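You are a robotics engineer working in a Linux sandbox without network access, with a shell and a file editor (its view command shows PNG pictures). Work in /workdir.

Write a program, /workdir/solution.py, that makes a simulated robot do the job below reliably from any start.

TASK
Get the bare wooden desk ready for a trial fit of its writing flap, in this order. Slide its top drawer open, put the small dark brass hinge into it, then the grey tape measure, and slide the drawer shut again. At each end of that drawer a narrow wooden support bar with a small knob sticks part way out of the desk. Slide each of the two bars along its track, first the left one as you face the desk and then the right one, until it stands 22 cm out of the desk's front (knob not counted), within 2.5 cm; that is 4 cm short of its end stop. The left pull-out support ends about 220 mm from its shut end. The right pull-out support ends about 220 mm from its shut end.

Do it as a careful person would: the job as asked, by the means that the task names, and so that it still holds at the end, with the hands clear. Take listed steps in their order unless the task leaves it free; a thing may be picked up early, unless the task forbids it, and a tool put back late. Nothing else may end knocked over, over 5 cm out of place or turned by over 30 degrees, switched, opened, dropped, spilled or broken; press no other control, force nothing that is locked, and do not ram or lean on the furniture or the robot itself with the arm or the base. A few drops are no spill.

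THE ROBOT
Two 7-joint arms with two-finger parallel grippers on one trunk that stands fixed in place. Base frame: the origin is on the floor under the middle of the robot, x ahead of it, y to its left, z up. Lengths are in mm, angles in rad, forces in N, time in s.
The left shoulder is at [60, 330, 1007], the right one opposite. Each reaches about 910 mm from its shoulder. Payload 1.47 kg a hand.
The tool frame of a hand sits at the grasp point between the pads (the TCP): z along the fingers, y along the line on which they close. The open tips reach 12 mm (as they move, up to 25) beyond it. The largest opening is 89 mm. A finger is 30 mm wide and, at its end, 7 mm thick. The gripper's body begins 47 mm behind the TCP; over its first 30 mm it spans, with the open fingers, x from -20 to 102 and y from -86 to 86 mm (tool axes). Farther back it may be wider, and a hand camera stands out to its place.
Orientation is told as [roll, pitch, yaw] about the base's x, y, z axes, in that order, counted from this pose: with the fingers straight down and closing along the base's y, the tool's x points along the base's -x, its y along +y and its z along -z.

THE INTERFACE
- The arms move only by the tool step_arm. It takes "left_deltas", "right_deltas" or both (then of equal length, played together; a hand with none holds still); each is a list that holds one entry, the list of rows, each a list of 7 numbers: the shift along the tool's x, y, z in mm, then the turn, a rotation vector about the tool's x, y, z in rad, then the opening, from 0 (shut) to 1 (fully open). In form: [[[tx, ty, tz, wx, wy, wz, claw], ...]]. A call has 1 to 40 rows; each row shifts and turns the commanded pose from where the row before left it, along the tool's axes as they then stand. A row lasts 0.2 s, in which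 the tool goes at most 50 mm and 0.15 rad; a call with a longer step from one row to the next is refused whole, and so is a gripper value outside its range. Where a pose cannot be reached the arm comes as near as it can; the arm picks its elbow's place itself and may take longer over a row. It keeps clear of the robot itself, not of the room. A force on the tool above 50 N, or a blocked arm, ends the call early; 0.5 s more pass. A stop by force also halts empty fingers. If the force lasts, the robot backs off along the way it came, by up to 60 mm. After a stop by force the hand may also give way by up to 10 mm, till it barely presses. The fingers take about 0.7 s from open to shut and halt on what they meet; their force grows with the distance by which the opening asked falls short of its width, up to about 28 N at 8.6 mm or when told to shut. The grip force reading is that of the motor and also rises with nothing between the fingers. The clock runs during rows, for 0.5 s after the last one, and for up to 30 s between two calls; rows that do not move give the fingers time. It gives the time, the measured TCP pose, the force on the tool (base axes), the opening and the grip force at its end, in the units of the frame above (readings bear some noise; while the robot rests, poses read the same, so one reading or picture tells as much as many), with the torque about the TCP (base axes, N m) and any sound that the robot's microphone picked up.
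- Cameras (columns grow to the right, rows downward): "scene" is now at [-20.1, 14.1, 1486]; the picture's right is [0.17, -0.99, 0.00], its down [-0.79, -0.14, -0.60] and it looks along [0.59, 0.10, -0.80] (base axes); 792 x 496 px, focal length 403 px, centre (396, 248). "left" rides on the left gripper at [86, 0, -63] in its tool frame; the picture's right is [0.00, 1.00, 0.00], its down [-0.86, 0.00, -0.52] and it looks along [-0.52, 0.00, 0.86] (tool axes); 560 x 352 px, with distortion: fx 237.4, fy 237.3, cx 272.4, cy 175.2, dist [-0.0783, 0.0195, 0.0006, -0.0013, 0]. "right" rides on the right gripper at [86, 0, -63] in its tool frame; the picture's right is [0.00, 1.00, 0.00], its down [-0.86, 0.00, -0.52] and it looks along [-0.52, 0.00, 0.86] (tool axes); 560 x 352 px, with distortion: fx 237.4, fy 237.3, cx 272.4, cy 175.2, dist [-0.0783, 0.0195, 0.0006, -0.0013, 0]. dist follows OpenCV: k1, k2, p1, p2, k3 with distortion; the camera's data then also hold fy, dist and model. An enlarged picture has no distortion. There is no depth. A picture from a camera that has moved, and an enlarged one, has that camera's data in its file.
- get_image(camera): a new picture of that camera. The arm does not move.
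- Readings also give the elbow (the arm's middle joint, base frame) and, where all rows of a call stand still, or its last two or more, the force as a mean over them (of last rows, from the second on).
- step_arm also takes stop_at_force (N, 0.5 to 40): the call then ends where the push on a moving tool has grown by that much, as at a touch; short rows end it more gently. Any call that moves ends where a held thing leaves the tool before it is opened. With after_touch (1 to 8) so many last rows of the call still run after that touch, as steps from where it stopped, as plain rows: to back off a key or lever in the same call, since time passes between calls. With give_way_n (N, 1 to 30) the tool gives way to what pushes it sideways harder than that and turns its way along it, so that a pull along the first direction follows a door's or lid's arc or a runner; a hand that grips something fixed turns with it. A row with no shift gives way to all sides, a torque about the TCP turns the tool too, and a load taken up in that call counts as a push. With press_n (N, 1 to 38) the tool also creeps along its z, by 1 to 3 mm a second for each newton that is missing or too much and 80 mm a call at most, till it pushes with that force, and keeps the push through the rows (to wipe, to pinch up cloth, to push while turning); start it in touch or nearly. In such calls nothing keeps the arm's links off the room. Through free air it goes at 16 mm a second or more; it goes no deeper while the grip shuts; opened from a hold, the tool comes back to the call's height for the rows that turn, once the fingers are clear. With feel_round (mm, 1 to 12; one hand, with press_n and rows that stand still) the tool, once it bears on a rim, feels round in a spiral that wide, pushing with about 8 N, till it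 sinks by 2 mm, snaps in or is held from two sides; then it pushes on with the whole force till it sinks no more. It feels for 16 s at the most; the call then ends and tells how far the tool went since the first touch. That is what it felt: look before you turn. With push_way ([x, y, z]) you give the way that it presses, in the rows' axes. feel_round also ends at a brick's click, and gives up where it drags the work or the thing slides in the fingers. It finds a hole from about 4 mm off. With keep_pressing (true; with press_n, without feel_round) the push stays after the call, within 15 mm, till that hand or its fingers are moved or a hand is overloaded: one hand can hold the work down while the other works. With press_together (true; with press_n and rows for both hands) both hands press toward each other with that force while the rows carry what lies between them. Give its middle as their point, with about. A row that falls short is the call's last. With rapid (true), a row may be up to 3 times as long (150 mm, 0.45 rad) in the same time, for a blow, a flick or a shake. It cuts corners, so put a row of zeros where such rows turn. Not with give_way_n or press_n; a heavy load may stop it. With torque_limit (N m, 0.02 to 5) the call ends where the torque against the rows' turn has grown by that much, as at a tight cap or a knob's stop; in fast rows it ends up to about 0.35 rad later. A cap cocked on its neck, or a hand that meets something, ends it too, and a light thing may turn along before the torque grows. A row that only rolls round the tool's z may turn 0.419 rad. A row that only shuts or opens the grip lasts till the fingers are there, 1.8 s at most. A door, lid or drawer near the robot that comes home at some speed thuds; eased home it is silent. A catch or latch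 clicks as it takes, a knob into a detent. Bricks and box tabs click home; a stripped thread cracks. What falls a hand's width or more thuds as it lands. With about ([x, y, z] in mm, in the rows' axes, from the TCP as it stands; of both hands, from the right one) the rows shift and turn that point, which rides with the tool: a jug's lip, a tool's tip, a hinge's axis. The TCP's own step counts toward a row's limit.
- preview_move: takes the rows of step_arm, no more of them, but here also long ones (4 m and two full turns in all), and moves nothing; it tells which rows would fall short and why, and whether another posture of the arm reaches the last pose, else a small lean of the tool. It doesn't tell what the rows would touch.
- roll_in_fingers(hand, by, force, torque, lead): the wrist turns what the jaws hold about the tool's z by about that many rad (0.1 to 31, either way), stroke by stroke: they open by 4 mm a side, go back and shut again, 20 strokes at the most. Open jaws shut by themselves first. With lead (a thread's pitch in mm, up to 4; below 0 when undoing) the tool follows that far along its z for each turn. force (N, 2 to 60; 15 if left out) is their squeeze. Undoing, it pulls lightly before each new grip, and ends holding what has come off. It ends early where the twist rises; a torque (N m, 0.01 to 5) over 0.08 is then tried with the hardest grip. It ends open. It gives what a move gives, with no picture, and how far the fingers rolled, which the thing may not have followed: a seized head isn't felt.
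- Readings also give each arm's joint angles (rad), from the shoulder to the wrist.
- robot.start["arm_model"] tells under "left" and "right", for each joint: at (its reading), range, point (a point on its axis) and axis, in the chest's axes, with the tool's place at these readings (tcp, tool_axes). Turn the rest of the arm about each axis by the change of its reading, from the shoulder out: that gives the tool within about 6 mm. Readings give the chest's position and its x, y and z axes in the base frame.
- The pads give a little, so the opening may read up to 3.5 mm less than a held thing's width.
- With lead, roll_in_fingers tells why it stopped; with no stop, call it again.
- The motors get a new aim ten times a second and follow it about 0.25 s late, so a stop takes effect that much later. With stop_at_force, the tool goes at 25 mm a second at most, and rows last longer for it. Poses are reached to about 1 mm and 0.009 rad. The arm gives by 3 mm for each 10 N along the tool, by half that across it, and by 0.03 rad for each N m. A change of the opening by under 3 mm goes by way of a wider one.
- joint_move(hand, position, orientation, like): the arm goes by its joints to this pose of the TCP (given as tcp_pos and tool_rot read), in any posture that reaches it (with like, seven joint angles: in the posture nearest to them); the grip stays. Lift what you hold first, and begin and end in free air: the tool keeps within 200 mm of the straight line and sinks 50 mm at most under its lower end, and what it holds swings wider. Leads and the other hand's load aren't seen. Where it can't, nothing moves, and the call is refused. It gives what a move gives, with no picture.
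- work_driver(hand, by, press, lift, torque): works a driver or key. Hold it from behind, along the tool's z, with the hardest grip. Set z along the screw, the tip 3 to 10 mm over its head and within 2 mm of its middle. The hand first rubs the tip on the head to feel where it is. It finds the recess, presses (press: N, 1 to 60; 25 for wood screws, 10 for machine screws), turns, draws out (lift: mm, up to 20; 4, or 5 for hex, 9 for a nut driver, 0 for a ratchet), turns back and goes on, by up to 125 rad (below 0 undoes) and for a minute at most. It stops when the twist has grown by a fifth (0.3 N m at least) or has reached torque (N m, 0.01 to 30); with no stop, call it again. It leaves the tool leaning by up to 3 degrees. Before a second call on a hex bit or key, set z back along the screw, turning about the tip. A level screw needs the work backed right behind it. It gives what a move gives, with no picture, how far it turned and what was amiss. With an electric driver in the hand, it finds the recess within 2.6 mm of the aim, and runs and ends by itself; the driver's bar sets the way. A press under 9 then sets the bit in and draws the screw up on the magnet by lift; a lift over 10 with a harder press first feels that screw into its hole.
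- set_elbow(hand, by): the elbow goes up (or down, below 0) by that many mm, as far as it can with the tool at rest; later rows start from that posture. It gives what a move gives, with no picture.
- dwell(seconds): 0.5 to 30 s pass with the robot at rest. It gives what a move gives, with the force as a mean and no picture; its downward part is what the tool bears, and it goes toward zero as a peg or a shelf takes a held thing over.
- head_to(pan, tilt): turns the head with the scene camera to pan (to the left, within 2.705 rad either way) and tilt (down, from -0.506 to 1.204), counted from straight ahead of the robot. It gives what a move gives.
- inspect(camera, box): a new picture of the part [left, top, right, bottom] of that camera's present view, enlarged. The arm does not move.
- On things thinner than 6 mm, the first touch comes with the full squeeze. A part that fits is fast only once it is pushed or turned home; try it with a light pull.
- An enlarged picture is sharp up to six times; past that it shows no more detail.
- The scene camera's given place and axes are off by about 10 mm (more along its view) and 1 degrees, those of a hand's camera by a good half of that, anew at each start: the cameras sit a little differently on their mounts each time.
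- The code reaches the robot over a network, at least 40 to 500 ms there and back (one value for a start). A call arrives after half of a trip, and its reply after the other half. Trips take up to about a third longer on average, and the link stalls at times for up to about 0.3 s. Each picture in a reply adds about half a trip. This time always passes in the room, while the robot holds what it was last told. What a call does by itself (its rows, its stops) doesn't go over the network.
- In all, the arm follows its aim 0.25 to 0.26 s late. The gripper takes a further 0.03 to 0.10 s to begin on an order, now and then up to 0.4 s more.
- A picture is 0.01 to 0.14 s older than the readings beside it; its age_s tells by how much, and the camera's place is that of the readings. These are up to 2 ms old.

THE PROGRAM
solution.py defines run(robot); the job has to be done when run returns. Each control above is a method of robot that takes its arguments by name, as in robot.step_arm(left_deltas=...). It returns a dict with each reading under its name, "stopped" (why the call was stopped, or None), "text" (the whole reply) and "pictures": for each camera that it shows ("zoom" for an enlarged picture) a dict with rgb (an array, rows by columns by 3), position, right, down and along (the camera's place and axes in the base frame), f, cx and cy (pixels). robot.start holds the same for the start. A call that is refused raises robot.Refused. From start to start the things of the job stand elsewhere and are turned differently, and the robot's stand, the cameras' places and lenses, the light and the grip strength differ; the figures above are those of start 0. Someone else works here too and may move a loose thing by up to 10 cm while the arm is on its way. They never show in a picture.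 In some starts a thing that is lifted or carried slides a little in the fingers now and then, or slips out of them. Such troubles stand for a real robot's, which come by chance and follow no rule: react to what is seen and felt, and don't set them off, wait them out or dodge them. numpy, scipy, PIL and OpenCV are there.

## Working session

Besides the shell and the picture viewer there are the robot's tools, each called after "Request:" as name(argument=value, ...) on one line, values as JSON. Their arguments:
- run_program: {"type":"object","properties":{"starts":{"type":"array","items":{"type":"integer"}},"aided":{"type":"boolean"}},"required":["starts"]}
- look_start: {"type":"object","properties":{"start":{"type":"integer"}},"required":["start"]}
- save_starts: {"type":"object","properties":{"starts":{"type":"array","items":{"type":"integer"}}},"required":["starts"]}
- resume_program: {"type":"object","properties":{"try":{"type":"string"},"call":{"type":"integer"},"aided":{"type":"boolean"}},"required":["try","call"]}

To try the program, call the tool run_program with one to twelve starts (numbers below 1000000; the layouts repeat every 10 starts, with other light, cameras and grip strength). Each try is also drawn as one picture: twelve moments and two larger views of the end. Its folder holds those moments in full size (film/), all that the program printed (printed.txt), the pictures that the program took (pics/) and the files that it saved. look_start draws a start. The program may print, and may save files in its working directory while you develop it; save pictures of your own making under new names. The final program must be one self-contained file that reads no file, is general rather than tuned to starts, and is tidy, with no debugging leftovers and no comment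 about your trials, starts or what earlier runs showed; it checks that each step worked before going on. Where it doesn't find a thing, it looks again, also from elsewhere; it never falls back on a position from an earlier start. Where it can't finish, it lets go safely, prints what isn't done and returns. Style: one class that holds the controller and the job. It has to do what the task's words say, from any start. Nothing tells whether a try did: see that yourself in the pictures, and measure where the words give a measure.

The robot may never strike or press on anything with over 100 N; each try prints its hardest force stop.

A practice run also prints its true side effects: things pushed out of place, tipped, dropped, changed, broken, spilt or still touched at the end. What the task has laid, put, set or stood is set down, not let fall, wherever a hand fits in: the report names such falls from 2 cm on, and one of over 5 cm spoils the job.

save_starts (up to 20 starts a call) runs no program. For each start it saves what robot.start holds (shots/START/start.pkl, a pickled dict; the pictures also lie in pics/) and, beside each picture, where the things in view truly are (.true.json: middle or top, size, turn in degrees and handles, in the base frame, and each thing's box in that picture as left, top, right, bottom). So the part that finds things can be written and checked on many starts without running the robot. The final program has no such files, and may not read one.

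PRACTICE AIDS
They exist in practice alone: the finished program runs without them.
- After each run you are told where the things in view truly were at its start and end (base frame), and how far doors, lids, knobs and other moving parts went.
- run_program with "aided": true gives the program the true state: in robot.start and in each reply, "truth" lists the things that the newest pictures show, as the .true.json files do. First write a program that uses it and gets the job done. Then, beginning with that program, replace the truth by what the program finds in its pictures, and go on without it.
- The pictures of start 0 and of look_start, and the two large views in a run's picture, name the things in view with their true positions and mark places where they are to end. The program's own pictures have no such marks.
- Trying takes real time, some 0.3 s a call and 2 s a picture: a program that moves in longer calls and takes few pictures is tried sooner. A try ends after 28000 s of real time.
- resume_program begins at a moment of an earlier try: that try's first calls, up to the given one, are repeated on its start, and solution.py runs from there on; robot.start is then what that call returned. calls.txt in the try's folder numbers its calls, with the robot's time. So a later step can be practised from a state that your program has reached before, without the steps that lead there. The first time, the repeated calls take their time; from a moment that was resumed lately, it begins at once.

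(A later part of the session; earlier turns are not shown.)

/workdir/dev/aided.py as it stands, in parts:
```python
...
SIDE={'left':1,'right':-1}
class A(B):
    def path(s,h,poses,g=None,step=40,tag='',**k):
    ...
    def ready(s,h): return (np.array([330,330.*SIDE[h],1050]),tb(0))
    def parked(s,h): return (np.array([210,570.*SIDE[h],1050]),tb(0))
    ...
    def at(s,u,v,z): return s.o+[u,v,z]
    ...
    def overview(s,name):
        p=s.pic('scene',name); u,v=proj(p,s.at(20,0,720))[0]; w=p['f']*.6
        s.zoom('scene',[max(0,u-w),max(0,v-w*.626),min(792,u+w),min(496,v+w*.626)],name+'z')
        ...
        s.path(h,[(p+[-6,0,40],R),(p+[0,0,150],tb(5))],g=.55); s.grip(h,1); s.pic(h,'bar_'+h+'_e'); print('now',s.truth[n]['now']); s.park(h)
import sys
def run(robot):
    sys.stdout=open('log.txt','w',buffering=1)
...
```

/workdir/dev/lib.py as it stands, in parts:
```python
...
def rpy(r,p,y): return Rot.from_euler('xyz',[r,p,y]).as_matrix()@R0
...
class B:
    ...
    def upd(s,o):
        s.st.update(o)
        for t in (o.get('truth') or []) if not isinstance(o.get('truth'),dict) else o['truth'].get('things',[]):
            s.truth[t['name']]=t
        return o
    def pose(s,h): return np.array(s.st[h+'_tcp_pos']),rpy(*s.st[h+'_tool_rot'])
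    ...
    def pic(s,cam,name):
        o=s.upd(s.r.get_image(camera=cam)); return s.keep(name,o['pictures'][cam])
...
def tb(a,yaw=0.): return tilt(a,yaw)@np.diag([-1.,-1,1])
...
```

View /workdir/v/b.png

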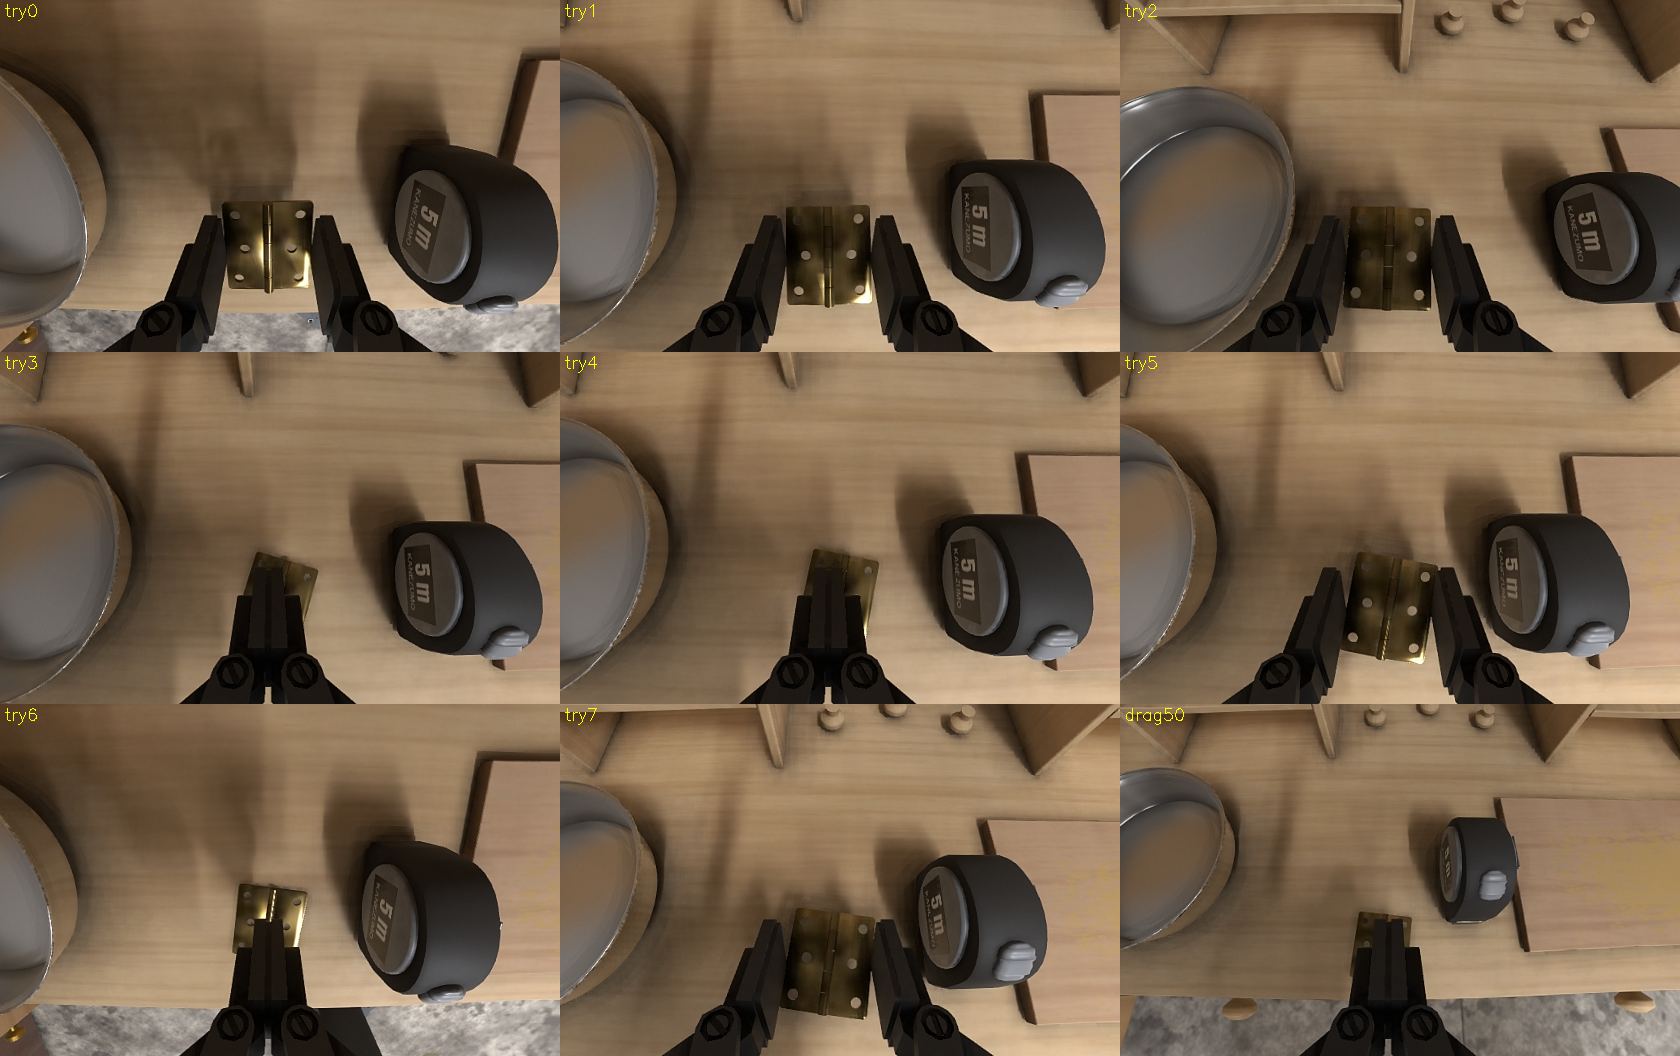

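```bash
cd /workdir/runs/009_start20; python3 - <<'E'
import re,sys
sys.path.insert(0,'/workdir/dev')
from lib import *
def tipz(w): return 12+np.sqrt(55**2-(35.465-(89-w)/2)**2)-42.04
L=open('log.txt').read().split('\n')
def ps(l):
    m=re.search(r't [\d.]+ (\[.*?\]) (\[.*?\]) F (\[.*?\]) w ([\d.]+)',l); p,r,F,w=[eval(x) for x in m.groups()]
    R=rpy(*r); z=[(np.array(p)+R@[-15,s*w/2,tipz(w)])[2] for s in(1,-1)]
    return 'z %.1f/%.1f Fz %.1f w %.1f'%(*z,F[2],w)
for i,l in enumerate(L):
    if l.startswith('RESULT re') or l.startswith('RESULT try'):
        print(l[7:32],'| touch',ps(L[i-5]),'stop' if 'stopped' in L[i-5] else 'NO','| pre',ps(L[i-4]),'| shut',ps(L[i-3]))
E
```

```text
re0 tilt 5 grip 49.9 49.9 | touch z 760.2/760.2 Fz -0.1 w 66.0 stop | pre z 760.3/760.3 Fz 1.8 w 54.0 | shut z 760.5/760.6 Fz 3.4 w 49.9
try0 tilt 15 grip 42.6 42 | touch z 760.3/760.5 Fz 1.3 w 68.3 stop | pre z 760.5/760.6 Fz 0.5 w 48.2 | shut z 760.3/760.3 Fz 2.9 w 42.6
re1 tilt 5 grip 43.1 43.1 | touch z 760.2/760.5 Fz -0.2 w 65.7 stop | pre z 760.5/760.2 Fz 1.5 w 54.0 | shut z 760.4/760.2 Fz 5.0 w 43.1
try1 tilt 35 grip 42.8 42 | touch z 760.1/760.0 Fz 0.1 w 67.6 stop | pre z 760.2/760.2 Fz 1.9 w 47.9 | shut z 760.2/760.2 Fz 2.9 w 42.8
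re2 tilt 5 grip 0.0 0.0 [ | touch z 760.4/760.4 Fz -0.2 w 66.0 stop | pre z 760.4/760.4 Fz 2.6 w 54.1 | shut z 762.6/762.6 Fz 7.7 w 0.0
try2 tilt 50 grip 42.8 42 | touch z 760.1/760.1 Fz 0.8 w 67.8 stop | pre z 760.2/760.2 Fz 1.8 w 48.0 | shut z 760.2/760.3 Fz 2.7 w 42.8
re3 tilt 5 grip 42.9 42.9 | touch z 760.2/760.4 Fz 0.8 w 66.1 stop | pre z 760.3/760.3 Fz 0.9 w 54.2 | shut z 760.3/760.3 Fz 3.3 w 42.9
try3 tilt 40 grip 44.6 0. | touch z 760.2/760.4 Fz 0.6 w 67.8 stop | pre z 760.4/760.6 Fz 1.9 w 55.9 | shut z 761.8/761.6 Fz 5.6 w 44.6
re4 tilt 5 grip 12.7 0.0  | touch z 760.2/760.2 Fz 1.1 w 66.2 stop | pre z 760.4/760.4 Fz 2.3 w 54.3 | shut z 762.9/762.9 Fz 3.4 w 12.7
try4 tilt 40 grip 44.4 0. | touch z 760.4/760.4 Fz 0.0 w 68.5 stop | pre z 760.2/760.2 Fz 0.3 w 56.5 | shut z 760.6/760.3 Fz 2.5 w 44.4
re5 tilt 5 grip 0.0 0.0 [ | touch z 769.1/769.0 Fz -0.4 w 66.2 stop | pre z 768.3/768.5 Fz 0.0 w 54.0 | shut z 766.0/766.0 Fz 0.2 w 0.0
try5 tilt 40 grip 44.0 44 | touch z 760.0/760.2 Fz 0.2 w 67.9 stop | pre z 760.5/760.3 Fz 3.1 w 56.1 | shut z 760.2/760.2 Fz 3.4 w 44.0
re6 tilt 5 grip 0.0 0.0 [ | touch z 767.3/767.0 Fz 0.4 w 66.4 stop | pre z 767.0/767.4 Fz 0.3 w 54.5 | shut z 765.0/765.0 Fz -0.1 w 0.0
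try6 tilt 15 grip 0.0 0.0 | touch z 768.6/768.6 Fz -0.6 w 67.7 stop | pre z 768.2/768.2 Fz 0.6 w 55.5 | shut z 766.0/766.0 Fz -0.8 w 0.0
re7 tilt 5 grip 0.0 0.0 [ | touch z 768.9/768.3 Fz 1.2 w 65.9 stop | pre z 768.3/768.7 Fz 1.2 w 54.1 | shut z 766.1/766.1 Fz 0.3 w 0.0
try7 tilt 50 grip 43.5 43 | touch z 760.3/760.3 Fz 0.1 w 68.5 stop | pre z 760.1/760.1 Fz 2.8 w 54.3 | shut z 760.4/760.4 Fz 4.2 w 43.5
```

```bash
cd /workdir; cat > dev/e7.py <<'E'
import sys
def run(robot):
    sys.stdout=open('log.txt','w',buffering=1)
    s=A(robot)
    m=np.array(s.truth['top desk drawer']['handles']).mean(0); s.o=np.array([m[0]+20,m[1],0])
    h='left' if m[1]>-20 else 'right'
    for k in SIDE:
        p,R=s.pose(k); s.path(k,[(np.array([340,SIDE[k]*max(SIDE[k]*p[1],200),1050]),R)],step=48)
        s.upd(robot.joint_move(hand=k,position=s.parked(k)[0].tolist(),orientation=[0,0,np.pi],like=[-.5,-.78,-.33,2.4,-.23,1.5,-.7]))
    s.upd(robot.head_to(pan=0.,tilt=.85)); s.pic('scene','first')
    s.upd(robot.head_to(pan=float(np.arctan2(m[1],m[0])),tilt=.85)); s.overview('ov')
    R=tb(28)
    s.path(h,[s.ready(h),(s.at(70,0,930),R)],g=1,step=48); s.pic(h,'t_a')
    for name,key,v,z in (('tape measure','t',0,850),('brass hinge','h',90,800)):
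        c0=np.array(s.truth[name]['centre'])
        s.path(h,[(s.at(85,v,900),R),(s.at(85,v,z),R)],g=.72); s.pic(h,key+'_b')
        if key=='t' and np.abs(np.array(s.truth[name]['centre'])-c0).max()<3:
            s.path(h,[(s.at(88,v,812),R)],g=.72); s.pic(h,key+'_c')
        s.path(h,[(s.at(70,v,910),R)],g=1); s.pic(h,key+'_d')
    s.path(h,[s.ready(h),s.parked(h)],step=48); s.overview('ov2')
E
cat > dev/mk.py <<'E'
import sys
a=open('/workdir/dev/aided.py').read(); a=a[:a.index('import sys\ndef run')]
open('/workdir/solution.py','w').write(open('/workdir/dev/lib.py').read()+a+open(sys.argv[1]).read())
E
python3 dev/mk.py dev/e7.py
```

```text
(no output)
```

Request:
run_program(starts=[26,27,30,31,32,33,34,35,36,37,38,39], aided=true)

```text
start 26: the program ran to its end; ended at 40 s after 24 calls; force stops 0; side effects: none; picture: runs/010_start26/film.png
truly, at the start (base frame, mm): top desk drawer middle [911.0, 222.0, 670.0], slid to 0.0 (shut 0.0, open 300.0); brass hinge middle [820.0, 312.0, 762.0], turned 180.0 degrees; tape measure middle [830.0, 222.0, 793.0], turned -180.0 degrees; left pull-out support middle [849.0, 610.0, 686.0], slid to 100.0 (shut 0.0, open 260.0); right pull-out support middle [849.0, -166.0, 686.0], slid to 100.0 (shut 0.0, open 260.0)
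truly, at the end (base frame, mm): top desk drawer middle [911.0, 222.0, 670.0], slid to 0.0 (shut 0.0, open 300.0); brass hinge middle [820.0, 312.0, 762.0], turned 180.0 degrees; tape measure middle [830.0, 222.0, 793.0], turned -180.0 degrees; left pull-out support middle [849.0, 610.0, 686.0], slid to 100.0 (shut 0.0, open 260.0); right pull-out support middle [849.0, -166.0, 686.0], slid to 100.0 (shut 0.0, open 260.0)
truly, parts that move: top desk drawer slides from 0 (shut) to 300 (open) mm: 0 at the start, 0 to 0 on the way, 0 at the end; left pull-out support slides from 0 (shut) to 260 (open) mm: 100 at the start, 100 to 100 on the way, 100 at the end; right pull-out support slides from 0 (shut) to 260 (open) mm: 100 at the start, 100 to 100 on the way, 100 at the end; second desk drawer slides from 0 (shut) to 300 (open) mm: 0 at the start, 0 to 0 on the way, 0 at the end

start 27: the program ran to its end; ended at 32 s after 24 calls; force stops 0; side effects: none; picture: runs/010_start27/film.png
truly, at the start (base frame, mm): top desk drawer middle [861.0, -69.0, 670.0], slid to 0.0 (shut 0.0, open 300.0); brass hinge middle [771.0, 21.0, 762.0], turned 180.0 degrees; tape measure middle [780.0, -69.0, 793.0], turned 180.0 degrees; left pull-out support middle [799.0, 319.0, 686.0], slid to 100.0 (shut 0.0, open 260.0); right pull-out support middle [799.0, -457.0, 686.0], slid to 100.0 (shut 0.0, open 260.0); dusty shelf board middle [795.0, -269.0, 764.0], turned -89.0 degrees
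truly, at the end (base frame, mm): top desk drawer middle [861.0, -69.0, 670.0], slid to 0.0 (shut 0.0, open 300.0); brass hinge middle [771.0, 21.0, 762.0], turned 180.0 degrees; tape measure middle [780.0, -69.0, 793.0], turned 180.0 degrees; left pull-out support middle [799.0, 319.0, 686.0], slid to 100.0 (shut 0.0, open 260.0); right pull-out support middle [799.0, -457.0, 686.0], slid to 100.0 (shut 0.0, open 260.0)
truly, parts that move: top desk drawer slides from 0 (shut) to 300 (open) mm: 0 at the start, 0 to 0 on the way, 0 at the end; left pull-out support slides from 0 (shut) to 260 (open) mm: 100 at the start, 100 to 100 on the way, 100 at the end; right pull-out support slides from 0 (shut) to 260 (open) mm: 100 at the start, 100 to 100 on the way, 100 at the end; second desk drawer slides from 0 (shut) to 300 (open) mm: 0 at the start, 0 to 0 on the way, 0 at the end

start 30: the program ran to its end; ended at 36 s after 24 calls; force stops 0; side effects: none; picture: runs/010_start30/film.png
truly, at the start (base frame, mm): top desk drawer middle [811.0, 212.0, 670.0], slid to 0.0 (shut 0.0, open 300.0); brass hinge middle [721.0, 302.0, 762.0], turned 180.0 degrees; tape measure middle [730.0, 212.0, 793.0], turned 180.0 degrees; left pull-out support middle [749.0, 600.0, 686.0], slid to 100.0 (shut 0.0, open 260.0); right pull-out support middle [749.0, -176.0, 686.0], slid to 100.0 (shut 0.0, open 260.0); steel parts dish middle [745.0, 462.0, 781.0], turned 180.0 degrees; dusty shelf board middle [745.0, 12.0, 764.0], turned -89.0 degrees
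truly, at the end (base frame, mm): top desk drawer middle [811.0, 212.0, 670.0], slid to 0.0 (shut 0.0, open 300.0); brass hinge middle [721.0, 302.0, 762.0], turned 180.0 degrees; tape measure middle [730.0, 212.0, 793.0], turned 180.0 degrees; left pull-out support middle [749.0, 600.0, 686.0], slid to 100.0 (shut 0.0, open 260.0); right pull-out support middle [749.0, -176.0, 686.0], slid to 100.0 (shut 0.0, open 260.0)
truly, parts that move: top desk drawer slides from 0 (shut) to 300 (open) mm: 0 at the start, 0 to 0 on the way, 0 at the end; left pull-out support slides from 0 (shut) to 260 (open) mm: 100 at the start, 100 to 100 on the way, 100 at the end; right pull-out support slides from 0 (shut) to 260 (open) mm: 100 at the start, 100 to 100 on the way, 100 at the end; second desk drawer slides from 0 (shut) to 300 (open) mm: 0 at the start, 0 to 0 on the way, 0 at the end

start 31: the program ran to its end; ended at 35 s after 24 calls; force stops 0; side effects: none; picture: runs/010_start31/film.png
truly, at the start (base frame, mm): top desk drawer middle [883.0, 150.0, 670.0], slid to 0.0 (shut 0.0, open 300.0); brass hinge middle [792.0, 240.0, 762.0], turned 180.0 degrees; tape measure middle [802.0, 150.0, 793.0], turned -180.0 degrees; left pull-out support middle [821.0, 538.0, 686.0], slid to 100.0 (shut 0.0, open 260.0); right pull-out support middle [821.0, -238.0, 686.0], slid to 100.0 (shut 0.0, open 260.0); dusty shelf board middle [817.0, -50.0, 764.0], turned -89.0 degrees
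truly, at the end (base frame, mm): top desk drawer middle [883.0, 150.0, 670.0], slid to 0.0 (shut 0.0, open 300.0); brass hinge middle [792.0, 240.0, 762.0], turned 180.0 degrees; tape measure middle [802.0, 150.0, 793.0], turned -180.0 degrees; left pull-out support middle [821.0, 538.0, 686.0], slid to 100.0 (shut 0.0, open 260.0); right pull-out support middle [821.0, -238.0, 686.0], slid to 100.0 (shut 0.0, open 260.0)
truly, parts that move: top desk drawer slides from 0 (shut) to 300 (open) mm: 0 at the start, 0 to 0 on the way, 0 at the end; left pull-out support slides from 0 (shut) to 260 (open) mm: 100 at the start, 100 to 100 on the way, 100 at the end; right pull-out support slides from 0 (shut) to 260 (open) mm: 100 at the start, 100 to 100 on the way, 100 at the end; second desk drawer slides from 0 (shut) to 300 (open) mm: 0 at the start, 0 to 0 on the way, 0 at the end

start 32: the program ran to its end; ended at 40 s after 24 calls; force stops 0; side effects: none; picture: runs/010_start32/film.png
truly, at the start (base frame, mm): top desk drawer middle [861.0, 64.0, 670.0], slid to 0.0 (shut 0.0, open 300.0); brass hinge middle [771.0, 154.0, 762.0], turned 180.0 degrees; tape measure middle [780.0, 64.0, 793.0], turned 180.0 degrees; left pull-out support middle [799.0, 452.0, 686.0], slid to 100.0 (shut 0.0, open 260.0); right pull-out support middle [799.0, -324.0, 686.0], slid to 100.0 (shut 0.0, open 260.0); dusty shelf board middle [795.0, -136.0, 764.0], turned -89.0 degrees; steel parts dish middle [795.0, 314.0, 781.0], turned 180.0 degrees; yellow buffing cloth middle [1016.0, -155.0, 1061.0]
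truly, at the end (base frame, mm): top desk drawer middle [861.0, 64.0, 670.0], slid to 0.0 (shut 0.0, open 300.0); brass hinge middle [771.0, 154.0, 762.0], turned 180.0 degrees; tape measure middle [780.0, 64.0, 793.0], turned 180.0 degrees; left pull-out support middle [799.0, 452.0, 686.0], slid to 100.0 (shut 0.0, open 260.0); right pull-out support middle [799.0, -324.0, 686.0], slid to 100.0 (shut 0.0, open 260.0)
truly, parts that move: top desk drawer slides from 0 (shut) to 300 (open) mm: 0 at the start, 0 to 0 on the way, 0 at the end; left pull-out support slides from 0 (shut) to 260 (open) mm: 100 at the start, 100 to 100 on the way, 100 at the end; right pull-out support slides from 0 (shut) to 260 (open) mm: 100 at the start, 100 to 100 on the way, 100 at the end; second desk drawer slides from 0 (shut) to 300 (open) mm: 0 at the start, 0 to 0 on the way, 0 at the end

start 33: the program ran to its end; ended at 35 s after 24 calls; force stops 0; side effects: none; picture: runs/010_start33/film.png
truly, at the start (base frame, mm): top desk drawer middle [761.0, -8.0, 670.0], slid to 0.0 (shut 0.0, open 300.0); brass hinge middle [671.0, 82.0, 762.0], turned 180.0 degrees; tape measure middle [680.0, -8.0, 793.0], turned 180.0 degrees; left pull-out support middle [699.0, 380.0, 686.0], slid to 100.0 (shut 0.0, open 260.0); right pull-out support middle [699.0, -396.0, 686.0], slid to 100.0 (shut 0.0, open 260.0); dusty shelf board middle [695.0, -208.0, 764.0], turned -89.0 degrees; steel parts dish middle [695.0, 242.0, 781.0], turned 180.0 degrees; yellow buffing cloth middle [916.0, -355.0, 1061.0]
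truly, at the end (base frame, mm): top desk drawer middle [761.0, -8.0, 670.0], slid to 0.0 (shut 0.0, open 300.0); brass hinge middle [671.0, 82.0, 762.0], turned 180.0 degrees; tape measure middle [680.0, -8.0, 793.0], turned 180.0 degrees; left pull-out support middle [699.0, 380.0, 686.0], slid to 100.0 (shut 0.0, open 260.0); right pull-out support middle [699.0, -396.0, 686.0], slid to 100.0 (shut 0.0, open 260.0)
truly, parts that move: top desk drawer slides from 0 (shut) to 300 (open) mm: 0 at the start, 0 to 0 on the way, 0 at the end; left pull-out support slides from 0 (shut) to 260 (open) mm: 100 at the start, 100 to 100 on the way, 100 at the end; right pull-out support slides from 0 (shut) to 260 (open) mm: 100 at the start, 100 to 100 on the way, 100 at the end; second desk drawer slides from 0 (shut) to 300 (open) mm: 0 at the start, 0 to 0 on the way, 0 at the end

start 34: the program ran to its end; ended at 35 s after 24 calls; force stops 0; side effects: none; picture: runs/010_start34/film.png
truly, at the start (base frame, mm): top desk drawer middle [861.0, -84.0, 670.0], slid to 0.0 (shut 0.0, open 300.0); brass hinge middle [771.0, 6.0, 762.0], turned 180.0 degrees; tape measure middle [780.0, -84.0, 793.0], turned 180.0 degrees; left pull-out support middle [799.0, 304.0, 686.0], slid to 100.0 (shut 0.0, open 260.0); right pull-out support middle [799.0, -472.0, 686.0], slid to 100.0 (shut 0.0, open 260.0); steel parts dish middle [795.0, 166.0, 781.0], turned 180.0 degrees; dusty shelf board middle [795.0, -284.0, 764.0], turned -89.0 degrees
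truly, at the end (base frame, mm): top desk drawer middle [861.0, -84.0, 670.0], slid to 0.0 (shut 0.0, open 300.0); brass hinge middle [771.0, 6.0, 762.0], turned 180.0 degrees; tape measure middle [780.0, -84.0, 793.0], turned 180.0 degrees; left pull-out support middle [799.0, 304.0, 686.0], slid to 100.0 (shut 0.0, open 260.0); right pull-out support middle [799.0, -472.0, 686.0], slid to 100.0 (shut 0.0, open 260.0)
truly, parts that move: top desk drawer slides from 0 (shut) to 300 (open) mm: 0 at the start, 0 to 0 on the way, 0 at the end; left pull-out support slides from 0 (shut) to 260 (open) mm: 100 at the start, 100 to 100 on the way, 100 at the end; right pull-out support slides from 0 (shut) to 260 (open) mm: 100 at the start, 100 to 100 on the way, 100 at the end; second desk drawer slides from 0 (shut) to 300 (open) mm: 0 at the start, 0 to 0 on the way, 0 at the end

start 35: the program ran to its end; ended at 32 s after 24 calls; force stops 0; side effects: none; picture: runs/010_start35/film.png
truly, at the start (base frame, mm): top desk drawer middle [861.0, 299.0, 670.0], slid to 0.0 (shut 0.0, open 300.0); brass hinge middle [771.0, 389.0, 762.0], turned 180.0 degrees; tape measure middle [780.0, 299.0, 793.0], turned 180.0 degrees; left pull-out support middle [799.0, 687.0, 686.0], slid to 100.0 (shut 0.0, open 260.0); right pull-out support middle [799.0, -89.0, 686.0], slid to 100.0 (shut 0.0, open 260.0); dusty shelf board middle [795.0, 99.0, 764.0], turned -89.0 degrees; steel parts dish middle [795.0, 549.0, 781.0], turned 180.0 degrees
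truly, at the end (base frame, mm): top desk drawer middle [861.0, 299.0, 670.0], slid to 0.0 (shut 0.0, open 300.0); brass hinge middle [771.0, 389.0, 762.0], turned 180.0 degrees; tape measure middle [780.0, 299.0, 793.0], turned 180.0 degrees; left pull-out support middle [799.0, 687.0, 686.0], slid to 100.0 (shut 0.0, open 260.0); right pull-out support middle [799.0, -89.0, 686.0], slid to 100.0 (shut 0.0, open 260.0)
truly, parts that move: top desk drawer slides from 0 (shut) to 300 (open) mm: 0 at the start, 0 to 0 on the way, 0 at the end; left pull-out support slides from 0 (shut) to 260 (open) mm: 100 at the start, 100 to 100 on the way, 100 at the end; right pull-out support slides from 0 (shut) to 260 (open) mm: 100 at the start, 100 to 100 on the way, 100 at the end; second desk drawer slides from 0 (shut) to 300 (open) mm: 0 at the start, 0 to 0 on the way, 0 at the end

start 36: the program ran to its end; ended at 36 s after 24 calls; force stops 0; side effects: none; picture: runs/010_start36/film.png
truly, at the start (base frame, mm): top desk drawer middle [911.0, 222.0, 670.0], slid to 0.0 (shut 0.0, open 300.0); brass hinge middle [820.0, 312.0, 762.0], turned 180.0 degrees; tape measure middle [830.0, 222.0, 793.0], turned -180.0 degrees; left pull-out support middle [849.0, 610.0, 686.0], slid to 100.0 (shut 0.0, open 260.0); right pull-out support middle [849.0, -166.0, 686.0], slid to 100.0 (shut 0.0, open 260.0); dusty shelf board middle [845.0, 22.0, 764.0], turned -89.0 degrees; steel parts dish middle [845.0, 472.0, 781.0], turned -180.0 degrees
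truly, at the end (base frame, mm): top desk drawer middle [911.0, 222.0, 670.0], slid to 0.0 (shut 0.0, open 300.0); brass hinge middle [820.0, 312.0, 762.0], turned 180.0 degrees; tape measure middle [830.0, 222.0, 793.0], turned -180.0 degrees; left pull-out support middle [849.0, 610.0, 686.0], slid to 100.0 (shut 0.0, open 260.0); right pull-out support middle [849.0, -166.0, 686.0], slid to 100.0 (shut 0.0, open 260.0)
truly, parts that move: top desk drawer slides from 0 (shut) to 300 (open) mm: 0 at the start, 0 to 0 on the way, 0 at the end; left pull-out support slides from 0 (shut) to 260 (open) mm: 100 at the start, 100 to 100 on the way, 100 at the end; right pull-out support slides from 0 (shut) to 260 (open) mm: 100 at the start, 100 to 100 on the way, 100 at the end; second desk drawer slides from 0 (shut) to 300 (open) mm: 0 at the start, 0 to 0 on the way, 0 at the end

start 37: the program ran to its end; ended at 37 s after 24 calls; force stops 0; side effects: none; picture: runs/010_start37/film.png
truly, at the start (base frame, mm): top desk drawer middle [861.0, -69.0, 670.0], slid to 0.0 (shut 0.0, open 300.0); brass hinge middle [771.0, 21.0, 762.0], turned 180.0 degrees; tape measure middle [780.0, -69.0, 793.0], turned 180.0 degrees; left pull-out support middle [799.0, 319.0, 686.0], slid to 100.0 (shut 0.0, open 260.0); right pull-out support middle [799.0, -457.0, 686.0], slid to 100.0 (shut 0.0, open 260.0); steel parts dish middle [795.0, 181.0, 781.0], turned 180.0 degrees
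truly, at the end (base frame, mm): top desk drawer middle [861.0, -69.0, 670.0], slid to 0.0 (shut 0.0, open 300.0); brass hinge middle [771.0, 21.0, 762.0], turned 180.0 degrees; tape measure middle [780.0, -69.0, 793.0], turned 180.0 degrees; left pull-out support middle [799.0, 319.0, 686.0], slid to 100.0 (shut 0.0, open 260.0); right pull-out support middle [799.0, -457.0, 686.0], slid to 100.0 (shut 0.0, open 260.0)
truly, parts that move: top desk drawer slides from 0 (shut) to 300 (open) mm: 0 at the start, 0 to 0 on the way, 0 at the end; left pull-out support slides from 0 (shut) to 260 (open) mm: 100 at the start, 100 to 100 on the way, 100 at the end; right pull-out support slides from 0 (shut) to 260 (open) mm: 100 at the start, 100 to 100 on the way, 100 at the end; second desk drawer slides from 0 (shut) to 300 (open) mm: 0 at the start, 0 to 0 on the way, 0 at the end

start 38: the program ran to its end; ended at 29 s after 24 calls; force stops 0; side effects: none; picture: runs/010_start38/film.png
truly, at the start (base frame, mm): top desk drawer middle [826.0, 100.0, 670.0], slid to 0.0 (shut 0.0, open 300.0); brass hinge middle [736.0, 190.0, 762.0], turned 180.0 degrees; tape measure middle [745.0, 100.0, 793.0], turned 180.0 degrees; left pull-out support middle [764.0, 488.0, 686.0], slid to 100.0 (shut 0.0, open 260.0); right pull-out support middle [764.0, -288.0, 686.0], slid to 100.0 (shut 0.0, open 260.0); dusty shelf board middle [760.0, -100.0, 764.0], turned -89.0 degrees
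truly, at the end (base frame, mm): top desk drawer middle [826.0, 100.0, 670.0], slid to 0.0 (shut 0.0, open 300.0); brass hinge middle [736.0, 190.0, 762.0], turned 180.0 degrees; tape measure middle [745.0, 100.0, 793.0], turned 180.0 degrees; left pull-out support middle [764.0, 488.0, 686.0], slid to 100.0 (shut 0.0, open 260.0); right pull-out support middle [764.0, -288.0, 686.0], slid to 100.0 (shut 0.0, open 260.0)
truly, parts that move: top desk drawer slides from 0 (shut) to 300 (open) mm: 0 at the start, 0 to 0 on the way, 0 at the end; left pull-out support slides from 0 (shut) to 260 (open) mm: 100 at the start, 100 to 100 on the way, 100 at the end; right pull-out support slides from 0 (shut) to 260 (open) mm: 100 at the start, 100 to 100 on the way, 100 at the end; second desk drawer slides from 0 (shut) to 300 (open) mm: 0 at the start, 0 to 0 on the way, 0 at the end

start 39: the program ran to its end; ended at 32 s after 24 calls; force stops 0; side effects: none; picture: runs/010_start39/film.png
truly, at the start (base frame, mm): top desk drawer middle [911.0, 298.0, 670.0], slid to 0.0 (shut 0.0, open 300.0); brass hinge middle [820.0, 388.0, 762.0], turned 180.0 degrees; tape measure middle [830.0, 298.0, 793.0], turned -180.0 degrees; left pull-out support middle [849.0, 686.0, 686.0], slid to 100.0 (shut 0.0, open 260.0); right pull-out support middle [849.0, -90.0, 686.0], slid to 100.0 (shut 0.0, open 260.0)
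truly, at the end (base frame, mm): top desk drawer middle [911.0, 298.0, 670.0], slid to 0.0 (shut 0.0, open 300.0); brass hinge middle [820.0, 388.0, 762.0], turned 180.0 degrees; tape measure middle [830.0, 298.0, 793.0], turned -180.0 degrees; left pull-out support middle [849.0, 686.0, 686.0], slid to 100.0 (shut 0.0, open 260.0); right pull-out support middle [849.0, -90.0, 686.0], slid to 100.0 (shut 0.0, open 260.0)
truly, parts that move: top desk drawer slides from 0 (shut) to 300 (open) mm: 0 at the start, 0 to 0 on the way, 0 at the end; left pull-out support slides from 0 (shut) to 260 (open) mm: 100 at the start, 100 to 100 on the way, 100 at the end; right pull-out support slides from 0 (shut) to 260 (open) mm: 100 at the start, 100 to 100 on the way, 100 at the end; second desk drawer slides from 0 (shut) to 300 (open) mm: 0 at the start, 0 to 0 on the way, 0 at the end
```

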